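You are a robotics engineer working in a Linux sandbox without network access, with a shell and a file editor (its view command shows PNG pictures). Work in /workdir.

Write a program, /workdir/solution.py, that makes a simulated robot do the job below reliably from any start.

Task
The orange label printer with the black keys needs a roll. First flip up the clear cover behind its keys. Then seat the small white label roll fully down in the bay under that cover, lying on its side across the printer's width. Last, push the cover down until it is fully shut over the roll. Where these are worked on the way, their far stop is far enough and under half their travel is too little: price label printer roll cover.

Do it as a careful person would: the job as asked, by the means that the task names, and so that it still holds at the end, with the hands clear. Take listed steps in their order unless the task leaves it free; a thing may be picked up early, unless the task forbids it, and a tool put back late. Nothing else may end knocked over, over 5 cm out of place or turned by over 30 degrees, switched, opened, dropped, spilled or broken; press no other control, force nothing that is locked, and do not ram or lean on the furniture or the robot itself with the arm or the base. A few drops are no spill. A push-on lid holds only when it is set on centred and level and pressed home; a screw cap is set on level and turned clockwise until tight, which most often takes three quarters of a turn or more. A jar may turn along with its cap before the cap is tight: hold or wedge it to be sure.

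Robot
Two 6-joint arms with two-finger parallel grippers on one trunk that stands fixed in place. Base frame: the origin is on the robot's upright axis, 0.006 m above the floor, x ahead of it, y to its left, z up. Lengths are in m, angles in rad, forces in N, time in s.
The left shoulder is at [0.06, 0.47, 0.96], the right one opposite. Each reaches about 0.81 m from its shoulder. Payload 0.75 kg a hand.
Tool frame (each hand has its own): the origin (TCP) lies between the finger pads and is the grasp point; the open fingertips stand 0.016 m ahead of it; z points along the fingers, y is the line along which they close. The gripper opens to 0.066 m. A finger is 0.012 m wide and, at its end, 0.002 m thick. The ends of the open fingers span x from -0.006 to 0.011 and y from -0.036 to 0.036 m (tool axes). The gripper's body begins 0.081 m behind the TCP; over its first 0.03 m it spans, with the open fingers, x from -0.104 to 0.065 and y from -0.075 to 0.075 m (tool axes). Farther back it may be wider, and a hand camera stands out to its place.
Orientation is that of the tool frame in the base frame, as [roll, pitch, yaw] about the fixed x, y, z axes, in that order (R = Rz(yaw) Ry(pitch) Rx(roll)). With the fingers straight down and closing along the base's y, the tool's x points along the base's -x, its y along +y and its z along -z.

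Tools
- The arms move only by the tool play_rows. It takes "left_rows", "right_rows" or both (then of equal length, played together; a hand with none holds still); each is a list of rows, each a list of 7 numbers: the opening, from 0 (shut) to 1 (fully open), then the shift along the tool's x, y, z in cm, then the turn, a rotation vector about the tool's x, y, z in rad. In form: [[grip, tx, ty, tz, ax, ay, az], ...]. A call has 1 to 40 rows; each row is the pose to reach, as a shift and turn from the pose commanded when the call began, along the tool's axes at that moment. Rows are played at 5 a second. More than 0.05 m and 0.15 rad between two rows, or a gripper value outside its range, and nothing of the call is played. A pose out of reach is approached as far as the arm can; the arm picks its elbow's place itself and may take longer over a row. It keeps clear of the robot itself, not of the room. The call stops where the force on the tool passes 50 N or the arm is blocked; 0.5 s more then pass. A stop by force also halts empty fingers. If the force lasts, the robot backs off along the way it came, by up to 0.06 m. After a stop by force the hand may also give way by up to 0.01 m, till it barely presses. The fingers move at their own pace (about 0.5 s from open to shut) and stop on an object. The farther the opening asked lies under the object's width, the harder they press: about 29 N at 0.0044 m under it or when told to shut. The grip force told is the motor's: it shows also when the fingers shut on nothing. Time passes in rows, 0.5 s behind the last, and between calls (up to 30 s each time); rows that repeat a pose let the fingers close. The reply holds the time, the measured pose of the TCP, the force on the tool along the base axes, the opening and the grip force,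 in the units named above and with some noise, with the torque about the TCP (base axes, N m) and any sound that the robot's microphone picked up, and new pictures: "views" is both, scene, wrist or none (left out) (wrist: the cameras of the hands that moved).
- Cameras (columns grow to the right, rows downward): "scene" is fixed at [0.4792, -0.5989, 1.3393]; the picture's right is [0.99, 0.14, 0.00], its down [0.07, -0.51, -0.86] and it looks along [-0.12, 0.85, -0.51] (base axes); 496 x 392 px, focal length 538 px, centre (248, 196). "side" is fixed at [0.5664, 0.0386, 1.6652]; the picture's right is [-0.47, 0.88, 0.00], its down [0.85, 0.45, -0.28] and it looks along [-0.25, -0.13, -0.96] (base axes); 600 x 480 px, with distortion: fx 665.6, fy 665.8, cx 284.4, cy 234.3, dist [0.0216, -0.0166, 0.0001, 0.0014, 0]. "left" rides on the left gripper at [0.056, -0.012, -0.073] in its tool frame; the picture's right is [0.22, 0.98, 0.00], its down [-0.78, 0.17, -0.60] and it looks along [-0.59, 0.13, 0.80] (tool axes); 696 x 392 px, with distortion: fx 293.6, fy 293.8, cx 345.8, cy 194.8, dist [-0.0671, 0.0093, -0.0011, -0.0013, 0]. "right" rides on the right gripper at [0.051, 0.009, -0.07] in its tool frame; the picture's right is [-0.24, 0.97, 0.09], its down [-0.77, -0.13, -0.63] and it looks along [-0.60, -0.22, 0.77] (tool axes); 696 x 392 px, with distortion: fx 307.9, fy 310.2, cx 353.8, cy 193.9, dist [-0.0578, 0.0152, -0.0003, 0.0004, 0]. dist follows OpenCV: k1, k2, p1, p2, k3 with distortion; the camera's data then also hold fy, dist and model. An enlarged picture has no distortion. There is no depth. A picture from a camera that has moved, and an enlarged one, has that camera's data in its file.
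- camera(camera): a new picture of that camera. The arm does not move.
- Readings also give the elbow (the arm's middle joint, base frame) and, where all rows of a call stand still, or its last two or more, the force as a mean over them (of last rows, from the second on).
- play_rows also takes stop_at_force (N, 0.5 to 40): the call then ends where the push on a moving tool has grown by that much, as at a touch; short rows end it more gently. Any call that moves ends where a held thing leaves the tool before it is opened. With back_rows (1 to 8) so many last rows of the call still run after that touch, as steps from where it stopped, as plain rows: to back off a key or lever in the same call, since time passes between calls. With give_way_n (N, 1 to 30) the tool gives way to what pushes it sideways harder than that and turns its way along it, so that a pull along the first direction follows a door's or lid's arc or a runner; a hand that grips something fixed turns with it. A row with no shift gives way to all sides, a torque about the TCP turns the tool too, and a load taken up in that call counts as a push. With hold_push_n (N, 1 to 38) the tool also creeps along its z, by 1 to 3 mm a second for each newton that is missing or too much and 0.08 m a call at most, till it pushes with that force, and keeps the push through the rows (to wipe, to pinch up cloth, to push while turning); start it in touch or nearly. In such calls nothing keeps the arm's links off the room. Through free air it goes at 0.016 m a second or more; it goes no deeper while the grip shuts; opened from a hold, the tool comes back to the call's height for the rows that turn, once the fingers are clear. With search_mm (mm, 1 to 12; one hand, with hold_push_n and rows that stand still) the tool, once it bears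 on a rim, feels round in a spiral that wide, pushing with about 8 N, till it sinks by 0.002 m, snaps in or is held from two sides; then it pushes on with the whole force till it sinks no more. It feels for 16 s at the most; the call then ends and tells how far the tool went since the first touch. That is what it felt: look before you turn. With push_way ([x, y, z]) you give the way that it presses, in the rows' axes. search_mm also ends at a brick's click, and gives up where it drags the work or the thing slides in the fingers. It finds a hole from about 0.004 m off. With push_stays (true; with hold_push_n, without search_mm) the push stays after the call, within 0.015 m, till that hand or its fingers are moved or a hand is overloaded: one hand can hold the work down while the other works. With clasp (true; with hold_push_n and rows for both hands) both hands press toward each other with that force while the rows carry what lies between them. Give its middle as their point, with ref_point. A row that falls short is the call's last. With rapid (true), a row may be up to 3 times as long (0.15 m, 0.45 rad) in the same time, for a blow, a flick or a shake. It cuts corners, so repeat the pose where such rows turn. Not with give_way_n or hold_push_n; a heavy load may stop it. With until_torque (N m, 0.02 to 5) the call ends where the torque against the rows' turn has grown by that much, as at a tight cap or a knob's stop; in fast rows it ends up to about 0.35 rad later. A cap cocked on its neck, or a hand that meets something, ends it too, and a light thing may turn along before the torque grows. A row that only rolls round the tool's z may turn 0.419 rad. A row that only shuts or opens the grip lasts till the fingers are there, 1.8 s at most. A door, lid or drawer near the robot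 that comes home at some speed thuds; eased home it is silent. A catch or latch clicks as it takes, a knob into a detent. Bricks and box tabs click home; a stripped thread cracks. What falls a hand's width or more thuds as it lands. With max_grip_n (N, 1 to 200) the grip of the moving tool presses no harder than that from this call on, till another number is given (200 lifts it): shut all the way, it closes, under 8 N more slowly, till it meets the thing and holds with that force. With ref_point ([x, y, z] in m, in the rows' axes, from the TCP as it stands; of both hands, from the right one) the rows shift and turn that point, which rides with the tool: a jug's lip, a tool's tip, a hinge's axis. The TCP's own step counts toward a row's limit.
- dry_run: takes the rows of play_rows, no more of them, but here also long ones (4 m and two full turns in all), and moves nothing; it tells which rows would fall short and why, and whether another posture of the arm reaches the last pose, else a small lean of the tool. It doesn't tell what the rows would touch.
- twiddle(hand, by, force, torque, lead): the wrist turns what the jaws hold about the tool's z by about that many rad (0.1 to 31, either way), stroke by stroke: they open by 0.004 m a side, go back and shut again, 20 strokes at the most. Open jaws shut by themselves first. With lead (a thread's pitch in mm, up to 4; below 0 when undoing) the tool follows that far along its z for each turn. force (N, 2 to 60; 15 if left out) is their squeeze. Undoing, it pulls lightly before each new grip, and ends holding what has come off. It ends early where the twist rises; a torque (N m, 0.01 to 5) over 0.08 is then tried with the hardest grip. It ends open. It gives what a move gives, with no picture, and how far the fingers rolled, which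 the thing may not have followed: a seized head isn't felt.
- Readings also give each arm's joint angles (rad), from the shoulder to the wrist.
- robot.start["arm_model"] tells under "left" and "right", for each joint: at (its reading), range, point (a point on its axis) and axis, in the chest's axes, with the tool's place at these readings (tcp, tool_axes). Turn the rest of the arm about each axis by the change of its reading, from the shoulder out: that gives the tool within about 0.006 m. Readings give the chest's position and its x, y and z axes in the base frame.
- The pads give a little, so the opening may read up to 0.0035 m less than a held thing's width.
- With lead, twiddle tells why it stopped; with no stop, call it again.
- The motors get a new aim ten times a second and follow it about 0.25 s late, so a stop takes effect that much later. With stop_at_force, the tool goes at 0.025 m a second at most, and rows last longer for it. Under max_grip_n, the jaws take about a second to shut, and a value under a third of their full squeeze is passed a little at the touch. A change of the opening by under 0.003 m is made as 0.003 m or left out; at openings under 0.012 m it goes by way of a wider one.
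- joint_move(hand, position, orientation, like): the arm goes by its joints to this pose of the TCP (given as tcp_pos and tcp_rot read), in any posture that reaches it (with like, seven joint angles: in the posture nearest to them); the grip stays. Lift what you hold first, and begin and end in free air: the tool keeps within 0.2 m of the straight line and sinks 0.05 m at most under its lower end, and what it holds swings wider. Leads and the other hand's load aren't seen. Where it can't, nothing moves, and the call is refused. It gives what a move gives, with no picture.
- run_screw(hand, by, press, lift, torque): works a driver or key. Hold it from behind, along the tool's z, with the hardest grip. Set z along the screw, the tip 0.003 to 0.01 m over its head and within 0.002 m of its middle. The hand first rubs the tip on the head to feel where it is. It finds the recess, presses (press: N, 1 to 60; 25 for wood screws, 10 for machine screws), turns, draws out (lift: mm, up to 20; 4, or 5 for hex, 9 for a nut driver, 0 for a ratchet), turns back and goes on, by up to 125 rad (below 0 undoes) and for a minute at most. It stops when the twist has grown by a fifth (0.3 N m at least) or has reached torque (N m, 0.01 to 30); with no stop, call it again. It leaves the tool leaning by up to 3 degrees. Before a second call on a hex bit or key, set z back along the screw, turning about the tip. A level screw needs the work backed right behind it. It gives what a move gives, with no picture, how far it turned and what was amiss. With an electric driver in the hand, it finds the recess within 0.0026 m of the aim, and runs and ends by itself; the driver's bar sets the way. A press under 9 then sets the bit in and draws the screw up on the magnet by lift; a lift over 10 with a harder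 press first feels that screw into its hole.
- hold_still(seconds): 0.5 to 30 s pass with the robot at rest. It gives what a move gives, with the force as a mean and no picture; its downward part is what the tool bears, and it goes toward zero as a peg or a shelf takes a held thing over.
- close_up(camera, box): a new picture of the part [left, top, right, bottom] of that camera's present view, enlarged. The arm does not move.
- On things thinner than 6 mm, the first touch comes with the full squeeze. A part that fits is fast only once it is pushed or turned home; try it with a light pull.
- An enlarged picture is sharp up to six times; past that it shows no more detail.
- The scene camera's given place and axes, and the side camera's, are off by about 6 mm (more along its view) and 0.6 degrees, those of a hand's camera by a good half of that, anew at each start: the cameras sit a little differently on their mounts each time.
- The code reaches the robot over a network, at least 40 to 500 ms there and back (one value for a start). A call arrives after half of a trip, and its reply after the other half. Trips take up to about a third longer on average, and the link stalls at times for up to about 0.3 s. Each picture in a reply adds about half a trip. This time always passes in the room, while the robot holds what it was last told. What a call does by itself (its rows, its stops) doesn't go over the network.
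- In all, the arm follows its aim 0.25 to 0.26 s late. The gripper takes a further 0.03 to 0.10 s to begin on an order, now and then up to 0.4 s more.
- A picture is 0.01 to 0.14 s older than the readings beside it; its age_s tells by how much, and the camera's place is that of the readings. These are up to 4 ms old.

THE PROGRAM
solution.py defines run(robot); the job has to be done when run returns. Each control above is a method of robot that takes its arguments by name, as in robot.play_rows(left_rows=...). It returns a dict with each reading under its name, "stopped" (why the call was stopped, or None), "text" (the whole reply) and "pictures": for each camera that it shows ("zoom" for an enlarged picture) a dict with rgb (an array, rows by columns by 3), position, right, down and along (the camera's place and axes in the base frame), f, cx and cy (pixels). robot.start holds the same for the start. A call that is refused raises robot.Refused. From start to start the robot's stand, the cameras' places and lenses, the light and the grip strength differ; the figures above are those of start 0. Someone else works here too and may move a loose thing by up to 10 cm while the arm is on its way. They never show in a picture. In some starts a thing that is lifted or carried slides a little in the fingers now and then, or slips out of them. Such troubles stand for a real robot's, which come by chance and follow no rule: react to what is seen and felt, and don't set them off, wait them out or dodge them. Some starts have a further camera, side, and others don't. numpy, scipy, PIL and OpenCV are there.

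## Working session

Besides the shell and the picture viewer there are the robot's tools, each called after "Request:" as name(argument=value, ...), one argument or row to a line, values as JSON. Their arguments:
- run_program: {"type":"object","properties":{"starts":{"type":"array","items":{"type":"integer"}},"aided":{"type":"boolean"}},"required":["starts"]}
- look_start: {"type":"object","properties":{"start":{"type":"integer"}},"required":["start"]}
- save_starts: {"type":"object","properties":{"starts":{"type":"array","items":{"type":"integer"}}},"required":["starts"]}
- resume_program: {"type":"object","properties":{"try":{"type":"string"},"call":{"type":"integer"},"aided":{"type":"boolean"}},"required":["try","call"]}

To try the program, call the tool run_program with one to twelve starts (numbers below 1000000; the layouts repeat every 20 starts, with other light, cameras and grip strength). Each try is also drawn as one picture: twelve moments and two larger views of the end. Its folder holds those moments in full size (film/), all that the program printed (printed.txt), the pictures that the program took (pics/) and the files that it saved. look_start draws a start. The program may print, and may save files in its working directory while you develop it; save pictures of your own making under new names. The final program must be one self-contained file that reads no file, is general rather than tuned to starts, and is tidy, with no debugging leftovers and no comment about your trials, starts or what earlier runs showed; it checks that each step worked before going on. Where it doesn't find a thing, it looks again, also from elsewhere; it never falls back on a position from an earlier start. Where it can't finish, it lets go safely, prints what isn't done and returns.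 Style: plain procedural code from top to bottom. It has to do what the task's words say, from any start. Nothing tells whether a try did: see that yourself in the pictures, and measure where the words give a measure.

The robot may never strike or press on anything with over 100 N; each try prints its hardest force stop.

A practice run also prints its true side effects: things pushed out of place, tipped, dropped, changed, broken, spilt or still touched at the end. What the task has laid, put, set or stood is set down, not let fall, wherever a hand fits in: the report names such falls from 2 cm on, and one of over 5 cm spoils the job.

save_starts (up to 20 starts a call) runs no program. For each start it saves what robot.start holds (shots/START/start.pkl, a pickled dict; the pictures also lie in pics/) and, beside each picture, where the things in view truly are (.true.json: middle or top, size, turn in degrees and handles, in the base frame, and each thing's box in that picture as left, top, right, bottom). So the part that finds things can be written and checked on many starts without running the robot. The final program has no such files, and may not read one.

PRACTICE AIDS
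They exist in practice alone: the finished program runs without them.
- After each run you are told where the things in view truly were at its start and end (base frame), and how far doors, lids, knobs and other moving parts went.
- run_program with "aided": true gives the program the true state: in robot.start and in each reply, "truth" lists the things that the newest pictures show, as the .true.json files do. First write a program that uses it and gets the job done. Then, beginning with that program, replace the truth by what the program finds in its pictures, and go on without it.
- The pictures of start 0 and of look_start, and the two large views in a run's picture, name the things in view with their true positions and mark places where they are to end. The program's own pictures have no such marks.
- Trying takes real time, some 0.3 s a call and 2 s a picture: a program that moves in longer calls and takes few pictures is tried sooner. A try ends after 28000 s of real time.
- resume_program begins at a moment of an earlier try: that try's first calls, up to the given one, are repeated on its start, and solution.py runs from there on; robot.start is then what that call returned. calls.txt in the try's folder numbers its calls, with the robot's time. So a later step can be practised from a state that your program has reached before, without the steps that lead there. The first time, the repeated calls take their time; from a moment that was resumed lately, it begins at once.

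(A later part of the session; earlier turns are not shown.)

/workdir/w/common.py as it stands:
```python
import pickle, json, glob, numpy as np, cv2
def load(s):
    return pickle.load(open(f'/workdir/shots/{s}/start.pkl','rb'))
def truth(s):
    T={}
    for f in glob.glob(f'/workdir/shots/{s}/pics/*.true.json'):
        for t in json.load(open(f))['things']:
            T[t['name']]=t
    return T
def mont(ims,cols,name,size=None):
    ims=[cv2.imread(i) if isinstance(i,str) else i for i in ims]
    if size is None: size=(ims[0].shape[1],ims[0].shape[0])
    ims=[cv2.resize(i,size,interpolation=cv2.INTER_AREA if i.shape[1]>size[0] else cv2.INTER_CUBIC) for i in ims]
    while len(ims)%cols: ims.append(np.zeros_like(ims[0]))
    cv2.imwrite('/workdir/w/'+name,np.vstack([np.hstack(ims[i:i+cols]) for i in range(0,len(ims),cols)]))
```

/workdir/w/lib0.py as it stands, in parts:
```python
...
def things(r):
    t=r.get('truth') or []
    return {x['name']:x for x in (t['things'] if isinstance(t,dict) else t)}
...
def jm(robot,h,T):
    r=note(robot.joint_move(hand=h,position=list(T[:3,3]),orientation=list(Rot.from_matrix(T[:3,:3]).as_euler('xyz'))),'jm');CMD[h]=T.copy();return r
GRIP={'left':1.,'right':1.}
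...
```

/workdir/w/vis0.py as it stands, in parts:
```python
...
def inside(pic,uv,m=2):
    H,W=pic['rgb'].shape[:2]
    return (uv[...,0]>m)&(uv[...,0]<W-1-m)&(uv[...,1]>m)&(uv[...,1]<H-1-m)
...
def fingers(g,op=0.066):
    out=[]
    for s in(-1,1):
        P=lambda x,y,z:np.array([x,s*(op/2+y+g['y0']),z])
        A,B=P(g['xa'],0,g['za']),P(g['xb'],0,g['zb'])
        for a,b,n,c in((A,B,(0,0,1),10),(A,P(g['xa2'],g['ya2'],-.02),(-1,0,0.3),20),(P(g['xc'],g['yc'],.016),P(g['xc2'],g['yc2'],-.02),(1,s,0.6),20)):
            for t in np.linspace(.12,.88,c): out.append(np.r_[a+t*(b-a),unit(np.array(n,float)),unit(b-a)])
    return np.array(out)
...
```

```bash
mkdir -p /workdir/w/p && cd /workdir/w/p && cat > a_head.py <<'E'
"""Put the label roll into the orange label printer.

The right hand flips the clear cover up while the left one holds the printer down, the left hand
lays the roll in the bay, and the right hand pushes the cover shut. Things are found by fitting
their outlines to the pictures. Unless a name says otherwise, places are in the printer's frame:
the origin on the table under its middle, x toward its back, y to its left, z up.
"""
from types import SimpleNamespace

import cv2
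import numpy as np
from numpy.linalg import inv, norm
from scipy.spatial.transform import Rotation

# Shapes, in metres.
BODY_HALF = np.array([0.095, 0.06])
DECK = 0.05
KEYPAD_SLOPE = 0.235
HINGE = np.array([0.0943, 0.0, 0.052])
TAB_MIDDLE = np.array([0.0185, 0.0, 0.0795])
TAB_HALF = np.array([0.0055, 0.015, 0.0025])
ROLL_RADIUS = 0.0135
ROLL_LENGTH = 0.05
SEAT = np.array([0.055, 0.0, DECK + ROLL_RADIUS])

# The robot.
JOINTS = [0, 1, 3, 4, 5, 6]                              # the joints that turn
STIFFNESS = np.array([240, 240, 240, 30, 30, 30.0])      # N m / rad
FULL_OPENING = 0.066
WRIST = np.array([0.0, 0.0, -0.2])                       # in the tool's frame
FINGERTIP = np.array([0.002, 0.0, 0.017])                # in the tool's frame
FINGERS_DOWN = np.diag([-1.0, 1.0, -1.0])


class Setback(Exception):
    """A step did not work."""


# ---------------------------------------------------------------- geometry

def pose(rotation=np.eye(3), position=(0, 0, 0)):
    result = np.eye(4)
    result[:3, :3] = rotation
    result[:3, 3] = position
    return result


def turn(vector):
    return cv2.Rodrigues(np.array(vector, float))[0]


def turn_vector(rotation):
    return Rotation.from_matrix(rotation).as_rotvec()


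def about(axis, degrees):
    return turn(np.eye(3)["xyz".index(axis)] * np.radians(degrees))


def apply(frame, points):
    return np.asarray(points) @ frame[:3, :3].T + frame[:3, 3]


def unit(vectors):
    return vectors / (norm(vectors, axis=-1, keepdims=True) + 1e-12)


def grid(*axes):
    return np.stack(np.meshgrid(*axes, indexing="ij"), -1).reshape(-1, len(axes))


def heading(frame):
    return np.degrees(np.arctan2(frame[1, 0], frame[0, 0]))


def cover_pose(angle):
    """The frame at the cover's hinge when the cover is open by that many degrees."""
    return pose(about("y", angle), HINGE)


def on_cover(angle, point):
    """Where a point of the shut cover lies when the cover is open by that many degrees."""
    return apply(cover_pose(angle), np.array(point) - HINGE)


def body_top(x):
    return np.minimum(DECK, 0.0467 + KEYPAD_SLOPE * x)


def ground(points, margin=0.0):
    """The height of the printer's body, or else of the table, under the points."""
    over = (np.abs(points[..., :2]) < BODY_HALF + margin).all(-1)
    return np.where(over, body_top(points[..., 0]), 0.0)


E
cat > b_vis.py <<'E'
# ---------------------------------------------------------------- outlines in pictures
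# An outline is an array of rows: a point, the way the edge runs there, and the way across it
# in which the picture's values rise.

def prepare(picture, camera=None):
    """A view: the picture's lens, the camera's pose and the colour measures used to find things."""
    if camera is None:
        u, _, v = np.linalg.svd(np.array([picture["right"], picture["down"], picture["along"]]).T)
        camera = pose(u @ v, picture["position"])
    rgb = cv2.GaussianBlur(picture["rgb"].astype(np.float32), (0, 0), 0.7)
    warm = 0.3 * rgb[..., 0] + 0.7 * rgb[..., 1]
    orange = warm - rgb[..., 2]
    return SimpleNamespace(
        camera=camera,
        size=np.array(rgb.shape[1::-1]),
        focal=np.array([picture["f"], picture.get("fy", picture["f"])]),
        centre=np.array([picture["cx"], picture["cy"]]) - 0.5,
        distortion=picture.get("dist", (0, 0, 0, 0, 0)),
        orange=orange,
        is_orange=np.clip((orange / (warm + 15) - 0.3) / 0.12, -1, 1),
        light=rgb.mean(2),
        not_black=60 * np.log(np.clip(rgb.max(2), 30, 170)),
        not_white=-200 * rgb.min(2) / (rgb.max(2) + 40))


def pixels(view, points):
    """Where points given in the camera's frame show in the picture."""
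    k1, k2, p1, p2, k3 = view.distortion
    depth = np.maximum(points[..., 2], 1e-3)
    x = np.clip(points[..., 0] / depth, -1.9, 1.9)
    y = np.clip(points[..., 1] / depth, -1.2, 1.2)
    r2 = x * x + y * y
    gain = 1 + r2 * (k1 + r2 * (k2 + r2 * k3))
    bent = np.stack([x * gain + 2 * p1 * x * y + p2 * (r2 + 2 * x * x),
                     y * gain + 2 * p2 * x * y + p1 * (r2 + 2 * y * y)], -1)
    return view.centre + view.focal * bent


def sample(image, spots):
    spots = spots.astype(np.float32)
    return cv2.remap(image, spots[..., 0], spots[..., 1], cv2.INTER_LINEAR,
                     borderMode=cv2.BORDER_REPLICATE)


def in_picture(view, spots):
    return ((spots > 2) & (spots < view.size - 3)).all(-1)


def project(view, thing, outline):
    """Pixels and rising directions of the outline of a thing posed in the camera's frame."""
    points = outline[:, :3]
    spots = pixels(view, apply(thing, points))
    along = pixels(view, apply(thing, points + 1e-4 * outline[:, 3:6])) - spots
    across = pixels(view, apply(thing, points + 1e-4 * outline[:, 6:9])) - spots
    normals = unit(np.c_[along[:, 1], -along[:, 0]])
    return spots, normals * np.sign((normals * across).sum(1))[:, None]


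def best_shift(view, image, thing, outline, shifts, gap):
    """The contrast across the outline at the best of the shifts (camera axes), and that pose."""
    _, normals = project(view, thing, outline)
    spots = pixels(view, apply(thing, outline[:, :3]) + shifts[:, None])
    rise = sample(image, spots + gap * normals) - sample(image, spots - gap * normals)
    scores = (np.tanh(rise / 25) * in_picture(view, spots)).mean(1)
    return scores.max(), pose(position=shifts[scores.argmax()]) @ thing


def rising_edges(image, spots, normals, reach):
    """How far along each normal the nearest strong rise lies, and how strong it is."""
    steps = np.arange(-reach - 2, reach + 3.0)
    profiles = sample(image, spots[:, None] + steps[:, None] * normals[:, None])
    slopes = profiles[:, 2:] - profiles[:, :-2]
    inner = slopes[:, 1:-1]
    peaks = (inner >= slopes[:, :-2]) & (inner >= slopes[:, 2:])
    best = np.where(peaks, inner * (1 - 0.5 * np.abs(steps[2:-2]) / reach), -1).argmax(1)
    rows = np.arange(len(spots))
    before, top, after = (slopes[rows, best + k] for k in range(3))
    fraction = np.clip(0.5 * (before - after) / np.minimum(before - 2 * top + after, -1e-6), -1, 1)
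    return steps[best + 2] + fraction, top * peaks[rows, best]


def fit_outline(view, image, outline_of, guess, freedom, search):
    """Pull a thing's pose (camera frame) onto the edges within `search` metres of its outline.

    freedom tells how far the pose may stray from the guess along and about the thing's own axes.
    The result holds the pose, and the number and the share of outline points that met an edge.
    """
    thing = guess
    widest = search * view.focal[0] / norm(guess[:3, 3])
    nudges = [pose(turn(step[3:]), step[:3]) for step in 1e-5 * np.eye(6)]
    for part in (1.0, 0.8, 0.6, 0.4, 0.2, 0.0, 0.0):
        reach = max(2, int(part * widest))
        outline = outline_of(thing)
        spots, normals = project(view, thing, outline)
        shown = in_picture(view, spots) & (apply(thing, outline[:, :3])[:, 2] > 0.02)
        if shown.sum() < 25:
            return SimpleNamespace(pose=thing, hits=0, share=0.0)
        offsets, strength = rising_edges(image, spots, normals, reach)
        used = shown & (strength > max(6, 0.25 * np.percentile(strength[shown], 80)))
        points, normals = outline[used, :3], normals[used]
        edges = spots[used] + offsets[used, None] * normals
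        hold = (0.5 * reach / np.array(freedom)) ** 2
        for _ in range(3):
            tried = np.array([apply(thing @ nudge, points) for nudge in [pose()] + nudges])
            misses = ((pixels(view, tried) - edges) * normals).sum(-1)
            miss, slopes = misses[0], (misses[1:] - misses[0]) / 1e-5
            weighted = slopes / (1 + (miss / (0.3 * reach)) ** 2) ** 2
            stray = inv(guess) @ thing
            stray = np.r_[stray[:3, 3], turn_vector(stray[:3, :3])]
            step = -np.linalg.solve(weighted @ slopes.T + np.diag(hold), weighted @ miss + hold * stray)
            thing = thing @ pose(turn(step[3:]), step[:3])
    hits = int((np.abs(miss) < 1).sum())
    return SimpleNamespace(pose=thing, hits=hits, share=hits / shown.sum())


def convex_outline(corners, thing, count=60):
    """The outline of a convex body with these corners, rising outward."""
    seen = apply(thing, corners)
    flat = (seen[:, :2] / np.maximum(seen[:, 2:], 1e-3)).astype(np.float32)
    first = cv2.convexHull(flat, returnPoints=False).ravel()
    second = np.roll(first, -1)
    run = np.r_[0, np.cumsum(norm(flat[second] - flat[first], axis=1))]
    place = np.interp((np.arange(count) + 0.5) / count * run[-1], run, np.arange(len(run)))
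    start, end = corners[first[place.astype(int)]], corners[second[place.astype(int)]]
    points = start + (place % 1)[:, None] * (end - start)
    along = unit(end - start)
    across = unit(np.cross(along, points - inv(thing)[:3, 3]))
    across *= np.sign((across * (points - corners.mean(0))).sum(1))[:, None]
    return np.c_[points, along, across]


# ---------------------------------------------------------------- the hands' cameras

def camera_on_hand(picture, tool, opening):
    """The camera's pose in the tool's frame, corrected by where its picture shows the fingers."""
    edges = [((-0.0024, 0.0, 0.0177), (0.0064, 0.0, 0.0177), (0, 0, 1), 10),
             ((-0.0024, 0.0, 0.0177), (-0.0157, 0.0036, -0.02), (-1, 0, 0.3), 20),
             ((0.0077, 0.003, 0.016), (0.0151, 0.0182, -0.02), (1, 1, 0.6), 20)]
    finger = np.array([np.r_[point + [0, opening / 2, 0], unit(np.subtract(end, start)), outward]
                       for start, end, outward, count in edges
                       for point in np.linspace(start, end, count + 4)[2:-2]])
    outline = np.vstack([finger, finger * np.tile([1, -1, 1], 3)])
    view = prepare(picture)
    given = inv(view.camera) @ tool
    steps = np.arange(-9, 10) * 0.001
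    _, guess = best_shift(view, view.not_black, given, outline, grid(steps, steps, 3 * steps[5:-5]), 3)
    fit = fit_outline(view, view.light, lambda _: outline, guess, [0.01] * 3 + [0.006] * 3, 0.0015)
    return inv(fit.pose if fit.share > 0.6 else given)


# ---------------------------------------------------------------- the printer

def rounded_prism(profile, middle, half, radius, counts, sign):
    """Points on the edges of a prism along y with an anticlockwise (x, z) profile.

    A row holds the point (on the rounding's axis), the edge's direction, the normals of its two
    faces, the radius, and the sign: 1 where orange lies outside of the prism, -1 where inside.
    """
    corners = np.insert(np.array(profile, float), 1, middle, axis=1)
    side = np.array([0.0, 1.0, 0.0])
    after = np.cross(side, unit(np.roll(corners, -1, 0) - corners))
    before = np.roll(after, 1, 0)
    corners -= radius * (after + before) / (1 + (after * before).sum(1))[:, None]
    out = (half - radius) * side
    rows = []
    for i, (crosswise, lengthwise) in enumerate(counts):
        here, there = corners[i], corners[(i + 1) % len(corners)]
        for start, end, face, count in ((here - out, here + out, before[i], crosswise),
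                                        (here - out, there - out, -side, lengthwise),
                                        (here + out, there + out, side, lengthwise)):
            rows += [np.r_[start + (k + 0.5) / count * (end - start), unit(end - start),
                           after[i], face, radius, sign] for k in range(count)]
    return np.array(rows)


def printer_model():
    """The edges of the body, display and keys, and spots that are orange (> 0) or not (< 0)."""
    uphill = unit(np.array([1, KEYPAD_SLOPE]))
    tilt = np.array([uphill, [-uphill[1], uphill[0]]])
    key = np.array([[-0.0073, -0.0013], [0.0073, -0.0013], [0.0073, 0.0025], [-0.0073, 0.0025]]) @ tilt
    display = np.array([[-0.0085, -2e-4], [0.0085, -2e-4], [0.0085, 0], [-0.0085, 0]]) @ tilt
    body = [(-0.0948, 0.004), (0.0943, 0.004), (0.0943, DECK), (0.0152, DECK), (-0.0948, 0.0248)]
    edges = [rounded_prism(body, 0, 0.0597, 0.0055, [(22, 36), (22, 8), (22, 14), (22, 22), (22, 3)], -1),
             rounded_prism(display + [-0.0009, 0.0466], 0, 0.04, 0, [(20, 4), (20, 0)] * 2, 1)]
    spots = [(-0.001, y, -1) for y in np.linspace(-0.034, 0.034, 11)]
    spots += [(x, y, 0.6) for x, y in grid(np.linspace(0.015, 0.085, 5), np.linspace(-0.05, 0.05, 6))]
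    for x in -0.083 + 0.02 * np.arange(4):
        spots += [(x + dx, y, 1) for dx, y in grid([0, 0.01], [-0.053, -0.017, 0.017, 0.053])]
        for y in (-0.034, 0, 0.034):
            edges.append(rounded_prism(key + [x, body_top(x)], y, 0.0129, 0.0018, [(6, 3), (6, 0)] * 2, 1))
            spots += [(x, y + dy, -1) for dy in (-0.008, 0, 0.008)]
            spots += [(x + 0.01, y + dy, 0.7) for dy in (-0.006, 0.006)]
    spots = np.array(spots)
    return np.vstack(edges), np.c_[spots[:, :2], body_top(spots[:, 0])], spots[:, 2] / np.abs(spots[:, 2]).sum()


PRINTER_EDGES, PRINTER_SPOTS, SPOT_WEIGHTS = printer_model()


def printer_outline(thing):
    sight = inv(thing)[:3, 3] - PRINTER_EDGES[:, :3]
    rim = ((sight * PRINTER_EDGES[:, 6:9]).sum(1) > 0) != ((sight * PRINTER_EDGES[:, 9:12]).sum(1) > 0)
    points, along, face, other, radius, sign = np.split(PRINTER_EDGES[rim], [3, 6, 9, 12, 13], axis=1)
    outward = unit(np.cross(along, sight[rim]))
    outward *= np.sign((outward * (face + other)).sum(1))[:, None]
    return np.c_[points + radius * outward, along, sign * outward]


def printer_near(view, guess):
    """Fit the printer near a guessed pose in the camera's frame; None if it isn't there."""
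    per_metre = view.focal[0] / norm(guess[:3, 3])
    mask = cv2.GaussianBlur(view.is_orange, (0, 0), max(0.5, 0.001 * per_metre))
    steps = np.arange(-16, 17) * max(1, 0.003 * per_metre)
    shifts = grid(steps, steps)
    starts = []
    for yaw, scale in grid([-7, 0, 7], [0.88, 1, 1.13]):
        start = pose(guess[:3, :3] @ about("z", yaw), guess[:3, 3] * scale)
        spots = pixels(view, apply(start, PRINTER_SPOTS)) + shifts[:, None]
        scores = (sample(mask, spots) * in_picture(view, spots)) @ SPOT_WEIGHTS
        middle = apply(start, [0, 0, DECK])
        shifted = middle + np.r_[shifts[scores.argmax()] / view.focal * middle[2], 0]
        starts.append((scores.max(), pose(turn(np.cross(unit(middle), unit(shifted)))) @ start))
    starts.sort(key=lambda entry: -entry[0])
    fits = [fit_outline(view, view.orange, printer_outline, start, [0.015] * 3 + [0.04, 0.04, 0.08], 0.005)
            for _, start in starts[:3]]
    fit = max(fits, key=lambda fit: fit.hits)
    return fit if fit.hits >= 80 and fit.share >= 0.5 else None


def printer_anywhere(view):
    """Search the space ahead of the robot for the printer; its fit, or None."""
    places = grid(np.arange(0.2, 0.75, 0.01), np.arange(-0.45, 0.45, 0.01), [0.8])
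    to_camera = inv(view.camera)
    middles = pixels(view, apply(to_camera, places + [0, 0, 0.04]))
    fuzzy = cv2.GaussianBlur(view.is_orange, (0, 0), 5)
    places = places[in_picture(view, middles) & (sample(fuzzy, middles[None])[0] > -0.7)]
    if len(places) == 0:
        return None
    around = np.radians(np.arange(0, 360, 10))
    ring = np.c_[0.15 * np.cos(around), 0.13 * np.sin(around), np.full(len(around), 0.02)]
    starts = []
    for yaw in range(-40, 41, 20):
        spots = np.vstack([PRINTER_SPOTS, ring]) @ about("z", yaw).T + places[:, None]
        spots = pixels(view, apply(to_camera, spots))
        found = sample(view.is_orange, spots) * in_picture(view, spots)
        scores = found @ np.r_[np.maximum(SPOT_WEIGHTS, 0), np.full(len(ring), -0.6 / len(ring))]
        for _ in range(2):
            place = places[scores.argmax()]
            starts.append((scores.max(), to_camera @ pose(about("z", yaw), place)))
            scores[norm(places - place, axis=1) < 0.08] = -9
    starts.sort(key=lambda entry: -entry[0])
    fits = [printer_near(view, start) for _, start in starts[:6]]
    return max((fit for fit in fits if fit and fit.hits >= 180), key=lambda fit: fit.hits, default=None)


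# ---------------------------------------------------------------- the cover and the roll
# These take a view whose `printer` is the printer's pose in the camera's frame.

TAB_CORNERS = TAB_MIDDLE - HINGE + TAB_HALF * grid([-1, 1], [-1, 1], [-1, 1])
ROLL_CORNERS = np.array([[x * ROLL_LENGTH, ROLL_RADIUS * np.cos(a), ROLL_RADIUS * np.sin(a)]
                         for x, a in grid([-0.5, 0.5], np.radians(np.arange(0, 360, 10)))])


def tab_outline(thing):
    return convex_outline(TAB_CORNERS, thing)


def roll_outline(thing):
    return convex_outline(ROLL_CORNERS, thing)


def cover_angle_in(view):
    """The cover's angle in degrees, read from its black tab; None if the tab doesn't show."""
    gap = max(1.5, 0.002 * view.focal[0] / norm(view.printer[:3, 3]))
    covers = [view.printer @ cover_pose(angle) for angle in range(-2, 95)]
    score, guess = max((best_shift(view, view.not_black, cover, tab_outline(cover), np.zeros((1, 3)), gap)
                        for cover in covers), key=lambda entry: entry[0])
    fit = fit_outline(view, view.light, tab_outline, guess, [2e-4, 1e-3, 2e-4, 0.002, 0.1, 0.002], 0.002)
    angle = np.degrees(turn_vector((inv(view.printer) @ fit.pose)[:3, :3])[1])
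    trace("tab", round(angle, 1), round(score, 2), round(fit.share, 2))  #DEV
    return angle if score > 0.45 and fit.share > 0.5 else None


def roll_near(view, guess, spread, headings, rise):
    """Fit the roll within `spread` sideways and `rise` up or down of a guessed pose.

    Gives how well it fits, from 0 to 1, and the pose, whose x is the roll's axis.
    """
    steps = np.linspace(-1, 1, 2 * round(spread / 0.003) + 1)
    shifts = grid(spread * steps, spread * steps, np.unique(rise * steps)) @ view.printer[:3, :3].T
    gap = max(1.5, 0.003 * view.focal[0] / norm((view.printer @ guess)[:3, 3]))
    starts = [view.printer @ pose(about("z", yaw) @ guess[:3, :3], guess[:3, 3]) for yaw in headings]
    _, start = max((best_shift(view, view.not_white, start, roll_outline(start), shifts, gap)
                    for start in starts), key=lambda entry: entry[0])
    freedom = [0.01, 0.01, 0.001 + rise, 0.01, 0.01 + 4 * rise, 0.3]
    fit = fit_outline(view, view.not_white, roll_outline, start, freedom, 0.004)
    contrast, _ = best_shift(view, view.not_white, fit.pose, roll_outline(fit.pose), np.zeros((1, 3)), gap)
    return min(fit.hits / 60, 1.5 * contrast), inv(view.printer) @ fit.pose


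def roll_anywhere(view):
    """Search the table round the printer, and the printer's top, for the roll; as roll_near."""
    xs, ys = np.arange(-0.17, 0.22, 0.004), np.arange(-0.3, 0.38, 0.004)
    places = grid(xs, ys, [ROLL_RADIUS])
    places[:, 2] += ground(places)
    spots = pixels(view, apply(view.printer, places))
    ring = 0.036 * np.array([[np.cos(a), np.sin(a), 0] for a in np.radians(np.arange(0, 360, 30))])
    inner, outer = (sample(view.not_white, pixels(view, apply(view.printer, places)[:, None] + k * ring))
                    for k in (0.2, 1))
    scores = (np.percentile(outer, 30, axis=1) - inner.mean(1)) * in_picture(view, spots)
    found = []
    for _ in range(8):
        place = places[scores.argmax()]
        found.append(roll_near(view, pose(position=place), 0.015, range(0, 180, 15), 0))
        scores[norm(places - place, axis=1) < 0.025] = -99
    found.sort(key=lambda entry: -entry[0])  #DEV
    trace("rolls", [(round(s, 2), np.round(p[:3, 3] * 1000).astype(int).tolist(), round(heading(p))) for s, p in found[:3]])  #DEV
    return max(found, key=lambda entry: entry[0])


E
cd .. && cat > dv.py <<'E'
import sys,time
from common import *
np.set_printoptions(precision=4,suppress=True,linewidth=170)
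TR=[]
def trace(*a): TR.append(a)
import glob
for f in sorted(glob.glob('/workdir/w/p/[a-y]_*.py')): exec(compile(open(f).read(),f,'exec'))
def true_printer(T):
    pv=np.array(T['price label printer roll cover']['pivot'])
    K=[np.array(t['centre']) for n,t in T.items() if 'key' in n]
    if len(K)==12: d=pv-np.mean(K,0); a=np.degrees(np.arctan2(d[1],d[0]))
    else: a=T["label printer's roll bay"]['yaw']+90
    return pose(about('z',a),pv-about('z',a)@[0.095,0,0.052])
def perr(A,B):
    D=inv(A)@B
    return np.round(D[:3,3]*1000,1),np.round(np.degrees(turn_vector(D[:3,:3])),1)
ALL=sorted(int(s.split('/')[-1]) for s in glob.glob('/workdir/shots/*'))
def drawon(im,view,T,ol,z,col=(255,0,0)):
    for p in pixels(view,apply(T,ol(T)[:,:3])): cv2.circle(im,tuple(np.round((p+.5)*z-.5).astype(int).tolist()),1,col,-1)
def big(pic,z=2): return cv2.resize(pic['rgb'][:,:,::-1],None,fx=z,fy=z,interpolation=cv2.INTER_CUBIC)
def fl(x):
    if isinstance(x,(list,tuple)): return '('+' '.join(fl(y) for y in x)+')'
    return ('%.4g'%x) if isinstance(x,(float,np.floating)) else str(x)
E
cat > t10.py <<'E'
from dv import *
for s in ALL[int(sys.argv[1]):int(sys.argv[2])]:
    S=load(s);P=true_printer(truth(s))
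    for c in sys.argv[3:]:
        t=time.time();v=prepare(S['pictures'][c]);f=printer_anywhere(v);t1=time.time()-t
        if not f: print(s,c,'none');continue
        v.printer=f.pose;TR.clear();a=cover_angle_in(v);roll_anywhere(v)
        print(s,c,f.hits,round(f.share,2),*[x.round().astype(int) for x in perr(P,v.camera@f.pose)],fl(TR[0][1:]),fl(TR[1][1][:2]),'%.1f %.1f'%(t1,time.time()-t))
E
export OMP_NUM_THREADS=1; python t10.py 0 40 scene
```

```text
0 scene 391 1.0 [ 3  4 13] [0 0 0] (-0.9 0.85 0.73) ((1 (35 141 13) 0) (1 (35 141 13) 0)) 0.5 0.7
1 scene 382 0.98 [-4  5  5] [0 0 0] (-0.8 0.86 0.78) ((1 (35 141 14) 1) (0.63 (-41 53 48) 170)) 0.5 0.7
2 scene 381 0.97 [ 3 -2 -2] [0 0 0] (1.7 0.9 0.47) ((1 (34 141 14) 1) (0.53 (-142 -244 13) 89)) 0.5 0.7
3 scene 391 1.0 [ 1 -1  5] [0 0 1] (1.4 0.83 0.5) ((0.98 (35 141 13) 0) (0.98 (35 141 13) 0)) 0.5 0.7
4 scene 324 0.83 [  4  -3 -11] [1 1 0] (1.2 0.8 0.43) ((1 (34 140 14) -2) (1 (34 141 14) 0)) 0.5 0.7
5 scene 364 0.93 [ 4 -3  0] [0 1 0] (1 0.88 0.97) ((0.98 (36 140 14) -1) (0.98 (36 140 14) -1)) 0.5 0.7
6 scene 387 0.99 [ 1  9 -9] [1 0 0] (1.6 0.83 0.47) ((1 (34 141 13) 1) (1 (34 141 14) 1)) 0.5 0.7
7 scene 351 0.9 [10  2 -4] [0 0 0] (0.4 0.85 0.62) ((1 (35 139 14) 0) (1 (35 139 14) 0)) 0.5 0.7
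8 scene 302 0.77 [19  7 10] [1 0 1] (-1.1 0.9 0.9) ((0.88 (35 140 13) 0) (0.75 (143 -271 14) -2)) 0.5 0.7
9 scene 263 0.67 [-10   4   0] [ 0 -1  0] (2.7 0.78 0.6) ((0.43 (120 -104 13) 86) (0.42 (155 6 14) 91)) 0.5 0.6
10 scene 291 0.74 [13 -8 -6] [-1  0  0] (-1.2 0.81 0.8) ((1 (35 141 14) -1) (1 (35 141 14) -1)) 0.5 0.7
11 scene 351 0.9 [-9  1  0] [0 1 0] (-0.5 0.87 0.8) ((1 (35 141 14) 0) (1 (35 141 14) 0)) 0.5 0.6
12 scene 380 0.97 [-6  0  3] [0 0 0] (1.4 0.88 0.68) ((1 (34 141 14) 1) (1 (34 141 14) 1)) 0.5 0.6
13 scene 391 1.0 [-7 -6  5] [0 0 0] (-0.5 0.9 0.5) ((1 (35 142 13) 1) (1 (35 141 13) 1)) 0.4 0.6
14 scene 270 0.69 [ 0 -9  7] [ 0 -1  0] (3.4 0.72 0.7) ((0.92 (33 141 13) 0) (0.92 (33 141 13) 0)) 0.5 0.6
15 scene 303 0.77 [ 3  3 -1] [ 0 -1  0] (-2.1 0.8 0.58) ((0.62 (0 -8 62) 90) (0.52 (117 -254 13) 150)) 0.5 0.6
16 scene 391 1.0 [-3  1 -4] [0 0 0] (1.4 0.89 0.45) ((0.75 (34 141 14) 2) (0.73 (34 141 14) 2)) 0.4 0.6
17 scene 387 0.99 [ 9 -2  0] [0 0 0] (1.5 0.88 0.47) ((1 (34 141 14) 0) (0.68 (194 -279 14) 11)) 0.4 0.6
18 scene 349 0.89 [6 3 0] [0 0 0] (-0.9 0.87 0.8) ((1 (35 140 14) 1) (1 (35 140 14) 1)) 0.5 0.7
19 scene 388 0.99 [ 4 -6  6] [0 0 0] (-0.3 0.84 0.78) ((1 (35 140 14) 0) (1 (35 140 14) 0)) 0.5 0.6
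20 scene none
41 scene 384 0.98 [6 7 4] [0 0 0] (1.2 0.81 0.48) ((1 (35 142 13) 1) (1 (35 142 14) 1)) 0.4 0.6
62 scene 358 0.92 [-7 11 -6] [0 1 0] (1.5 0.83 0.75) ((0.98 (34 141 13) 0) (0.6 (-38 53 48) 166)) 0.5 0.6
83 scene 386 1.0 [ 5  6 -5] [0 0 0] (1.3 0.9 0.48) ((1 (35 142 14) 0) (0.67 (157 -23 13) 104)) 0.4 0.6
104 scene 285 0.73 [-13  25   9] [1 0 0] (-0.3 0.89 0.93) ((1 (36 140 13) 1) (1 (36 140 13) 1)) 0.5 0.7
125 scene 376 0.96 [2 1 3] [0 0 0] (0.7 0.92 0.8) ((1 (35 140 13) 0) (1 (35 140 13) 0)) 0.4 0.6
146 scene 363 0.93 [-2  3  6] [ 0  0 -1] (1.5 0.86 0.8) ((1 (34 141 14) 1) (0.6 (29 141 14) 1)) 0.4 0.6
167 scene 344 0.88 [-4  4 19] [0 0 0] (-0.8 0.87 0.92) ((1 (35 140 14) -1) (1 (35 140 14) -1)) 0.5 0.7
188 scene 366 0.94 [-9  8 10] [0 1 0] (1.2 0.83 0.92) ((1 (34 140 14) 0) (1 (34 140 14) 0)) 0.5 0.6
209 scene 221 0.57 [  4 -13   3] [ 0 -1  0] (1.5 0.76 0.62) ((1 (34 142 14) 0) (1 (34 142 14) 0)) 0.4 0.6
1230 scene none
2251 scene 359 0.92 [-10  12   7] [ 0  1 -1] (-0.5 0.88 0.8) ((1 (34 140 14) 2) (1 (34 140 14) 2)) 0.4 0.6
3272 scene 381 0.97 [-8  6 -3] [ 0  0 -1] (1.6 0.93 0.58) ((1 (35 141 14) 1) (0.7 (-42 58 52) 168)) 0.4 0.6
4293 scene 316 0.81 [1 5 1] [ 0  1 -1] (-0.6 0.9 0.8) ((1 (33 140 14) 1) (0.63 (-16 36 61) 174)) 0.5 0.6
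5314 scene 391 1.0 [5 3 4] [0 0 0] (1.6 0.9 0.47) ((1 (35 142 14) 1) (1 (35 143 14) 1)) 0.4 0.6
60335 scene 391 1.0 [ 9 -5  7] [0 0 0] (1.1 0.92 0.7) ((1 (35 141 13) 0) (0.45 (-3 7 60) 16)) 0.4 0.6
70356 scene 391 1.0 [ -2 -12   5] [0 0 0] (1.4 0.92 0.48) ((1 (35 141 13) 0) (0.62 (31 141 14) 0)) 0.5 0.7
80377 scene 283 0.72 [-7  9  8] [1 1 0] (-2.5 0.91 0.77) ((0.75 (34 139 14) 0) (0.68 (-7 58 62) 170)) 0.4 0.6
900398 scene none
990419 scene 303 0.77 [-11  -4 -11] [1 2 1] (0.9 0.62 0.6) ((0.92 (40 140 14) 0) (0.92 (40 140 14) 0)) 0.5 0.7
```

```bash
cd /workdir/w && export OMP_NUM_THREADS=1; python t10.py 0 40 left right side > o.txt; grep -c none o.txt; grep none o.txt | tr '\n' ';'; echo; grep left o.txt | grep -v none | cut -c1-125; python -c "
from common import *
mont([load(s)['pictures']['scene']['rgb'][:,:,::-1].copy() for s in (20,1230,900398,9,15,990419)],3,'a.png')"
```

```text
23
0 left none;0 side none;1 left none;1 side none;3 left none;5 side none;6 side none;7 left none;8 left none;12 right none;13 right none;15 right none;41 side none;62 side none;104 side none;125 left none;167 left none;188 side none;1230 left none;4293 left none;4293 right none;5314 left none;70356 side none;
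2 left 275 0.7 [20 15 -3] [ 2 -2  2] (60 0.06 0) ((1 (35 141 13) 1) (1 (35 141 13) 1)) 0.4 0.6
4 left 183 0.77 [-33  -9   4] [-2  4 -3] (-0.6 0.51 0.47) ((1 (34 140 13) 0) (1 (34 140 13) 0)) 0.4 0.6
5 left 336 0.86 [18 -7  3] [ 0 -4 -1] (-0.5 0.55 0.42) ((0.82 (35 141 13) 0) (0.82 (35 141 13) 0)) 0.5 0.6
6 left 335 0.89 [-22  13 -12] [-1  5  1] (-0.5 0.67 0.37) ((1 (34 141 14) 1) (1 (34 141 14) 1)) 0.5 0.7
9 left 230 0.81 [-24  -8   4] [-1  3 -2] (-0.4 0.78 0.47) ((1 (35 141 13) 1) (0.67 (33 141 13) 1)) 0.5 0.6
10 left 336 0.86 [ 6  9 -4] [ 2 -2 -1] (1.3 0.33 0.3) ((1 (35 141 14) 1) (1 (35 141 14) 1)) 0.5 0.6
11 left 323 0.83 [3 0 2] [-1  0  1] (51 0.09 0.07) ((1 (34 141 13) 1) (0.55 (28 141 13) 1)) 0.4 0.6
12 left 311 0.84 [ 5 -1  1] [-1  0  1] (1.3 0.32 0.25) ((1 (34 141 14) 1) (1 (34 141 14) 1)) 0.4 0.6
13 left 318 0.81 [19  6 -5] [ 1 -2  2] (10.1 0.08 0.05) ((1 (35 141 13) 0) (1 (35 141 13) 1)) 0.4 0.6
14 left 293 0.75 [35 34 -5] [ 2 -3  4] (59 0.14 0.12) ((1 (35 143 14) 1) (1 (36 143 14) 1)) 0.5 0.7
15 left 356 0.91 [-18  28 -16] [ 2  4 -2] (1.3 0.83 0.48) ((1 (35 142 14) 0) (1 (35 142 14) 0)) 0.5 0.6
16 left 285 0.73 [-3 -6 -2] [ 0 -1 -2] (92.6 0.04 0.02) ((1 (35 141 13) 0) (1 (35 141 13) 0)) 0.4 0.6
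17 left 299 0.93 [-14 -10   6] [-2  2  0] (1.2 0.33 0.3) ((1 (35 141 13) 1) (1 (35 141 13) 1)) 0.4 0.6
18 left 312 0.8 [-19  -4  -2] [ 0  2 -2] (91 0.09 0) ((1 (35 141 13) 0) (1 (35 141 13) 0)) 0.4 0.6
19 left 311 0.85 [3 2 0] [0 0 0] (-0.7 0.5 0.3) ((1 (34 141 14) 0) (1 (34 141 14) 0)) 0.5 0.6
20 left 272 0.7 [  0 -23  11] [-2 -2 -2] (56.8 0.08 0.07) ((1 (35 141 13) 1) (1 (35 141 13) 1)) 0.5 0.7
41 left 274 0.76 [29 11  3] [ 1 -3  5] (61.1 0.11 0.08) ((1 (34 141 14) 1) (1 (35 141 14) 1)) 0.4 0.6
62 left 253 0.65 [19 13 -3] [ 1 -2  2] (66.1 0.09 0.05) ((1 (35 141 13) 1) (1 (34 141 13) 1)) 0.4 0.6
83 left 325 0.83 [ 3 13  1] [0 1 3] (87.5 0.11 0.12) ((1 (34 141 13) 0) (1 (35 141 13) 0)) 0.5 0.6
104 left 242 0.86 [-32  -6   2] [-2  5 -3] (-0.6 0.83 0.47) ((1 (34 141 13) 1) (1 (34 141 13) 1)) 0.5 0.6
146 left 275 0.74 [-25  13 -12] [-1  5  2] (82.7 0.07 0.1) ((1 (34 141 13) 0) (1 (34 141 13) 0)) 0.5 0.7
188 left 304 0.78 [16  4 -5] [ 2 -4 -3] (65.6 0.16 0.08) ((1 (35 141 14) 1) (1 (35 141 14) 1)) 0.4 0.6
209 left 319 0.82 [-12   0 -15] [-1  2 -2] (4 0.25 0.37) ((1 (35 142 13) 1) (1 (35 142 13) 1)) 0.5 0.6
2251 left 316 0.81 [ 7 -6  2] [-2 -1  1] (93.7 0.17 0.12) ((0.92 (35 142 14) 1) (0.4 (141 12 13) 92)) 0.5 0.6
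3272 left 328 0.84 [-1 -1  4] [-1  0  1] (29.7 0.29 0.33) ((1 (35 141 13) 1) (1 (35 141 13) 1)) 0.5 0.7
60335 left 367 0.94 [-20  28 -20] [ 2  4 -2] (1.3 0.43 0.42) ((1 (35 141 14) 0) (1 (35 141 14) 0)) 0.5 0.7
70356 left 270 0.69 [ -3 -10  -5] [ 0 -1 -2] (71.7 0.3 0.23) ((1 (35 142 14) 1) (1 (35 142 14) 1)) 0.5 0.7
80377 left 214 0.85 [ 0 -6  8] [-2  1  0] (-0.6 0.8 0.47) ((1 (34 141 14) 1) (1 (34 141 14) 1)) 0.5 0.7
900398 left 296 0.81 [-16  -2  -9] [-1  2 -2] (78.9 0.19 0.13) ((1 (35 141 14) 0) (1 (35 141 14) 0)) 0.5 0.7
990419 left 322 0.82 [ 1 -2 -1] [0 0 0] (28.3 0.19 0.27) ((1 (34 141 14) 0) (1 (34 141 14) 0)) 0.5 0.7
```

View /workdir/w/a.png

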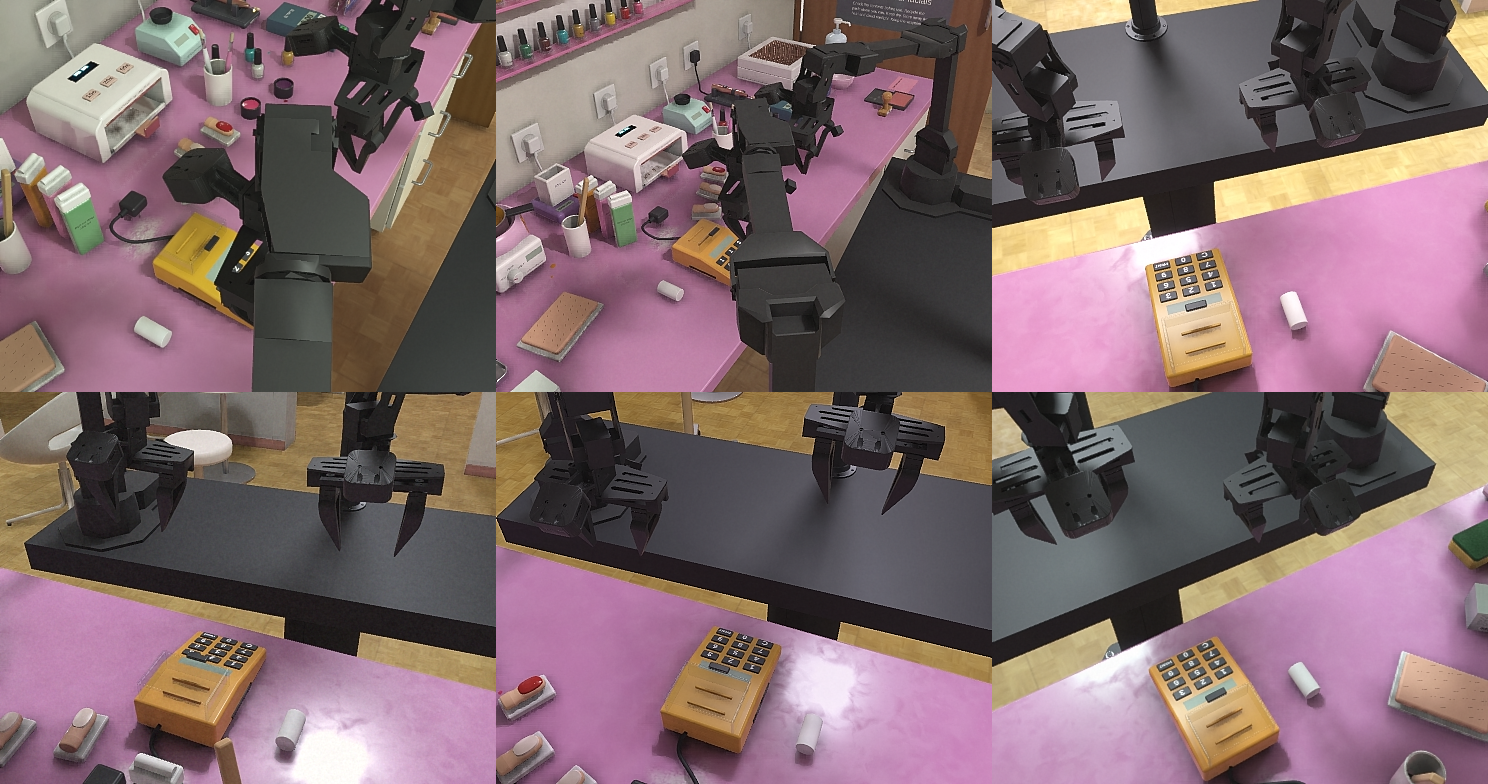

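```bash
cd /workdir/w && export OMP_NUM_THREADS=1; cat > t11.py <<'E'
from dv import *
from scipy.optimize import least_squares
V=[]
def add(pic,name):
    v=prepare(pic);f=printer_anywhere(v)
    if f and f.hits>230:
        v.printer=f.pose;v.pic=pic;v.ppm=v.focal[0]/norm(apply(f.pose,TAB_MIDDLE));v.name=name
        if v.ppm>750: V.append(v)
for s in ALL:
    for c,p in load(s)['pictures'].items(): add(p,f'{s}{c}')
for r in('002_start12','002_start9','004_start0'):
    L=pickle.load(open(f'../runs/{r}/log.pkl','rb')) if glob.glob(f'../runs/{r}/log.pkl') else []
    for e in L:
        rr=e[1] if isinstance(e,tuple) else e
        for c,p in (rr.get('pictures') or {}).items() if isinstance(rr,dict) else []:
            v=prepare(p);P=true_printer(truth(int(r.split('start')[1])))
            f=printer_near(v,inv(v.camera)@P)
            if f and f.hits>150:
                v.printer=f.pose;v.pic=p;v.ppm=v.focal[0]/norm(apply(f.pose,TAB_MIDDLE));v.name=r+c;V.append(v)
V2=[]
for v in V:
    c=v.printer@cover_pose(0)
    s,_=best_shift(v,v.not_black,c,tab_outline(c),np.zeros((1,3)),0.003*v.ppm)
    if s>0.7: V2.append(v)
V2.sort(key=lambda v:-v.ppm);print(len(V2),[int(v.ppm) for v in V2])
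for v in V2: del v.orange,v.is_orange,v.not_white
pickle.dump(V2,open('F.pkl','wb'))
ims=[]
for v in V2[:30]:
    z=6;im=big(v.pic,z);drawon(im,v,v.printer@cover_pose(0),tab_outline,z,(0,0,255))
    c=(pixels(v,apply(v.printer,TAB_MIDDLE))*z).astype(int);h=int(0.025*v.ppm*z)
    ims.append(im[max(0,c[1]-h):c[1]+h,max(0,c[0]-h):c[0]+h])
mont(ims,6,'a.png',(300,300))
E
rm F2.pkl; python t11.py
```

```text
63 [2661, 2377, 2322, 1999, 1665, 1603, 1587, 1431, 1350, 1334, 1198, 1037, 1028, 997, 993, 988, 988, 966, 951, 939, 921, 871, 854, 852, 843, 843, 841, 840, 839, 836, 836, 833, 831, 829, 828, 828, 827, 826, 818, 817, 817, 816, 813, 808, 803, 801, 800, 798, 798, 798, 795, 793, 792, 775, 767, 763, 762, 761, 761, 761, 761, 755, 753]
```

View /workdir/w/a.png

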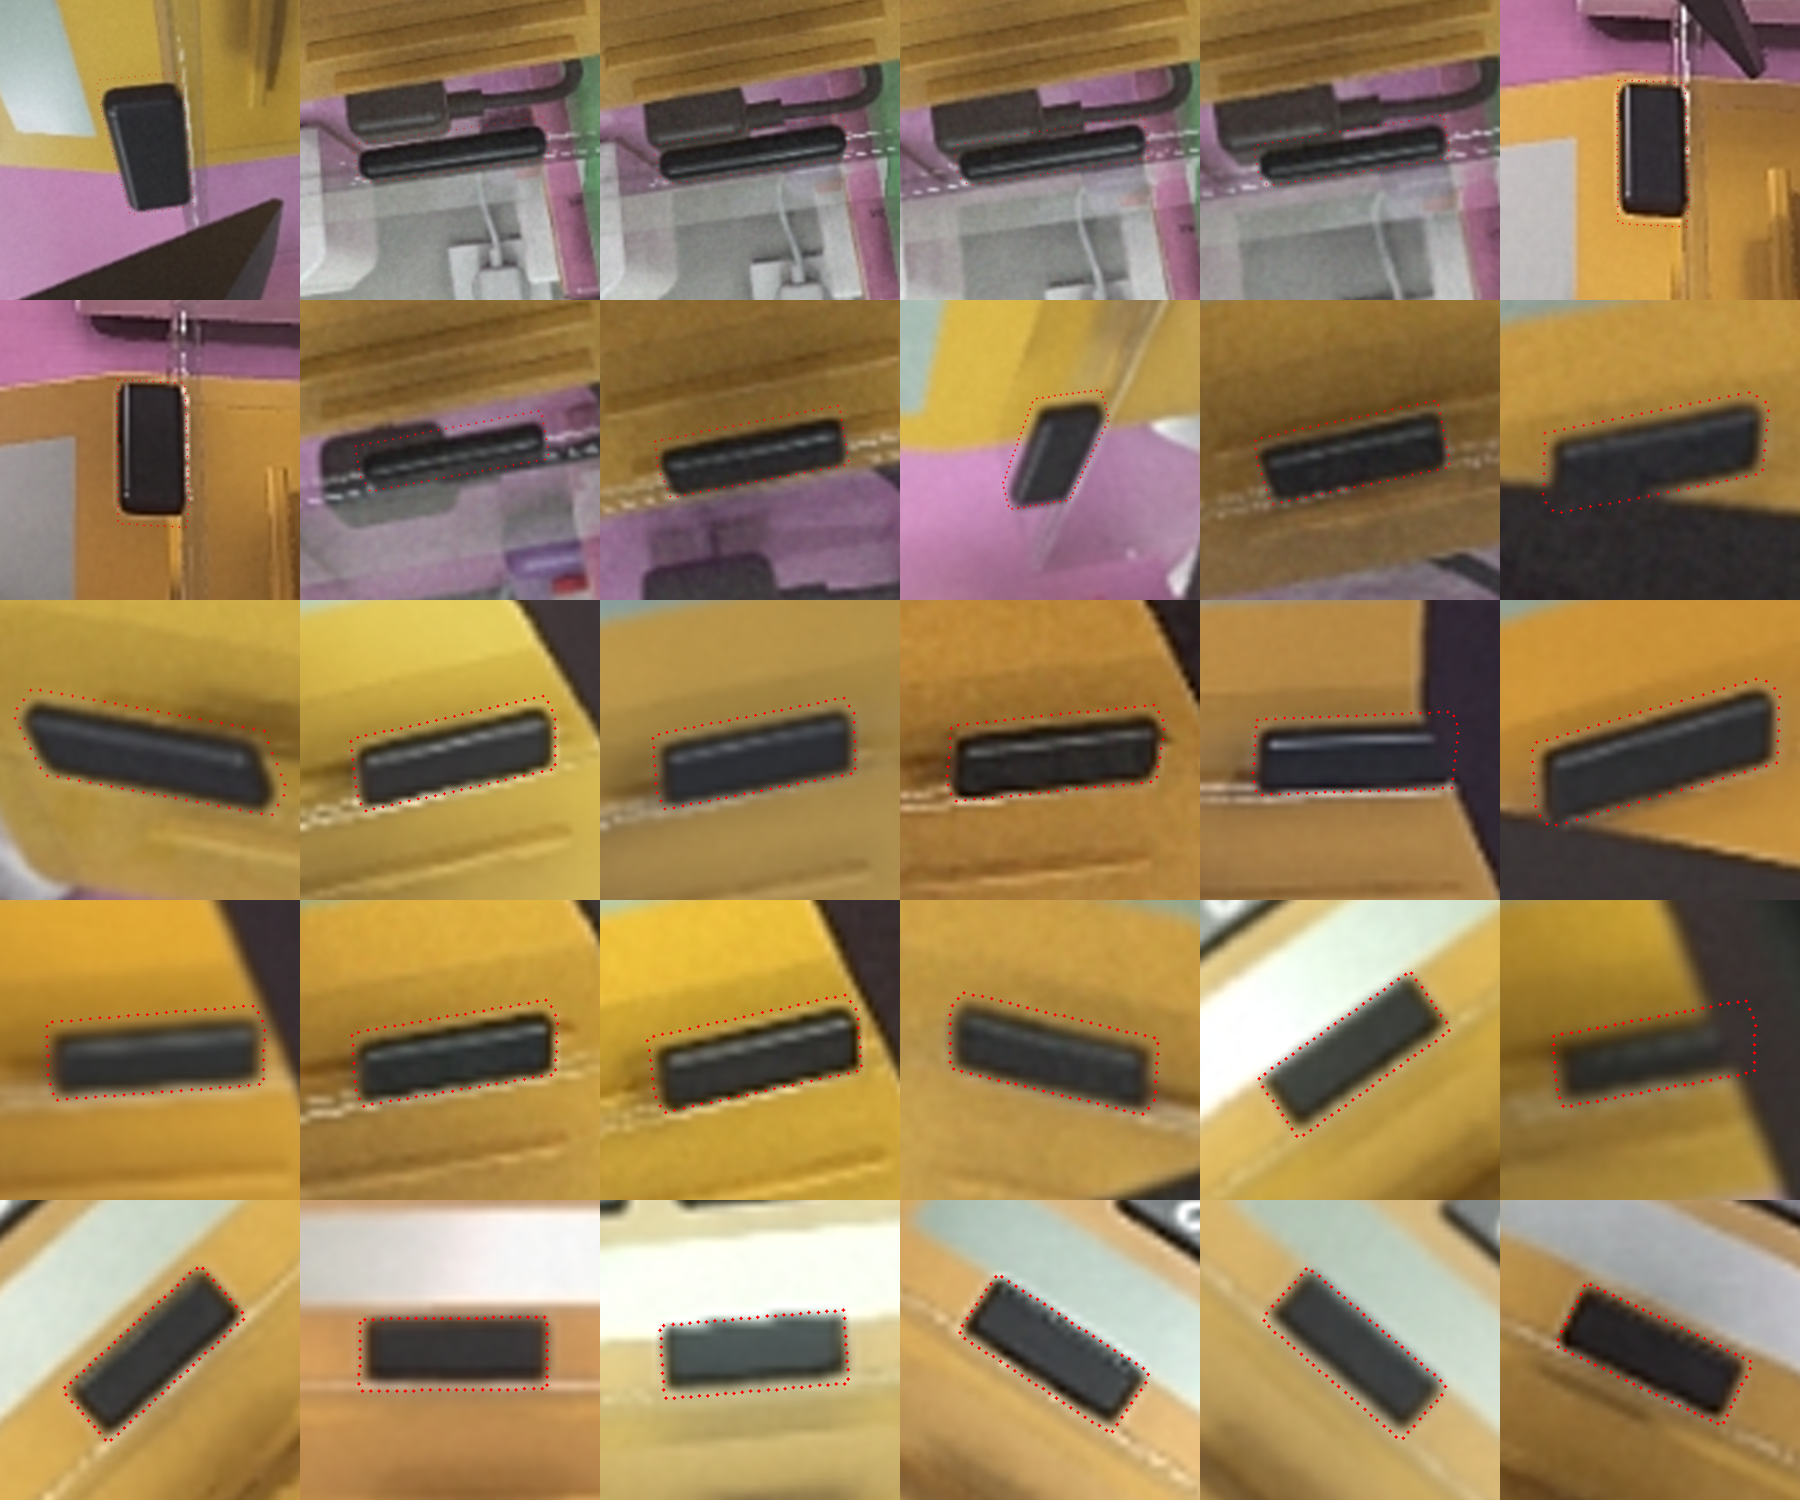

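```bash
cd /workdir/w && export OMP_NUM_THREADS=1; cat > t12.py <<'E'
from dv import *
from scipy.optimize import least_squares
V=pickle.load(open('F.pkl','rb'))
SG=grid([-1,1],[-1,1],[-1,1])
def corners(p):
    mid=np.array([p[0],0,p[1]]);half=p[2:5]
    return np.vstack([mid-HINGE+(half-p[5]*(1-e))*SG for e in np.eye(3)])
p=np.array([.019,.08,.005,.015,.002,.001])
for it in range(4):
    D=[]
    for v in V:
        c=v.printer@cover_pose(0);sp,n=project(v,c,convex_outline(corners(p),c));o,s=rising_edges(v.light,sp,n,3);D.append((sp+o[:,None]*n)[s>15])
    def res(p):
        o=[]
        for v,d in zip(V,D):
            uv=pixels(v,apply(v.printer@cover_pose(0),corners(p)));h=uv[cv2.convexHull(uv.astype(np.float32),returnPoints=False).ravel()]
            e=np.roll(h,-1,0)-h;n=unit(np.c_[e[:,1],-e[:,0]]);n*=np.sign((n*(h-h.mean(0))).sum(1))[:,None]
            o.append(((d[:,None]-h)*n).sum(-1).max(1))
        return np.concatenate(o)
    r=least_squares(res,p,loss='cauchy',f_scale=.5,x_scale=1e-3,diff_step=1e-3);p=r.x;print(p*1000,np.median(np.abs(r.fun)))
E
python t12.py; python -c "
from common import *
mont([load(s)['pictures']['side']['rgb'][:,:,::-1].copy() for s in (0,1,5,6,41,62,104,188)],4,'a.png',(480,384))"
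```

```text
[18.2885 80.4678  5.0815 14.6511  2.4311  1.1283] 0.17416045274306813
[18.3003 80.4542  5.082  14.64    2.434   1.1265] 0.14268850466950855
[18.3022 80.4511  5.0831 14.6396  2.4326  1.1266] 0.14248373382384957
[18.3023 80.4512  5.0831 14.6396  2.4326  1.1266] 0.14246027935733796
```

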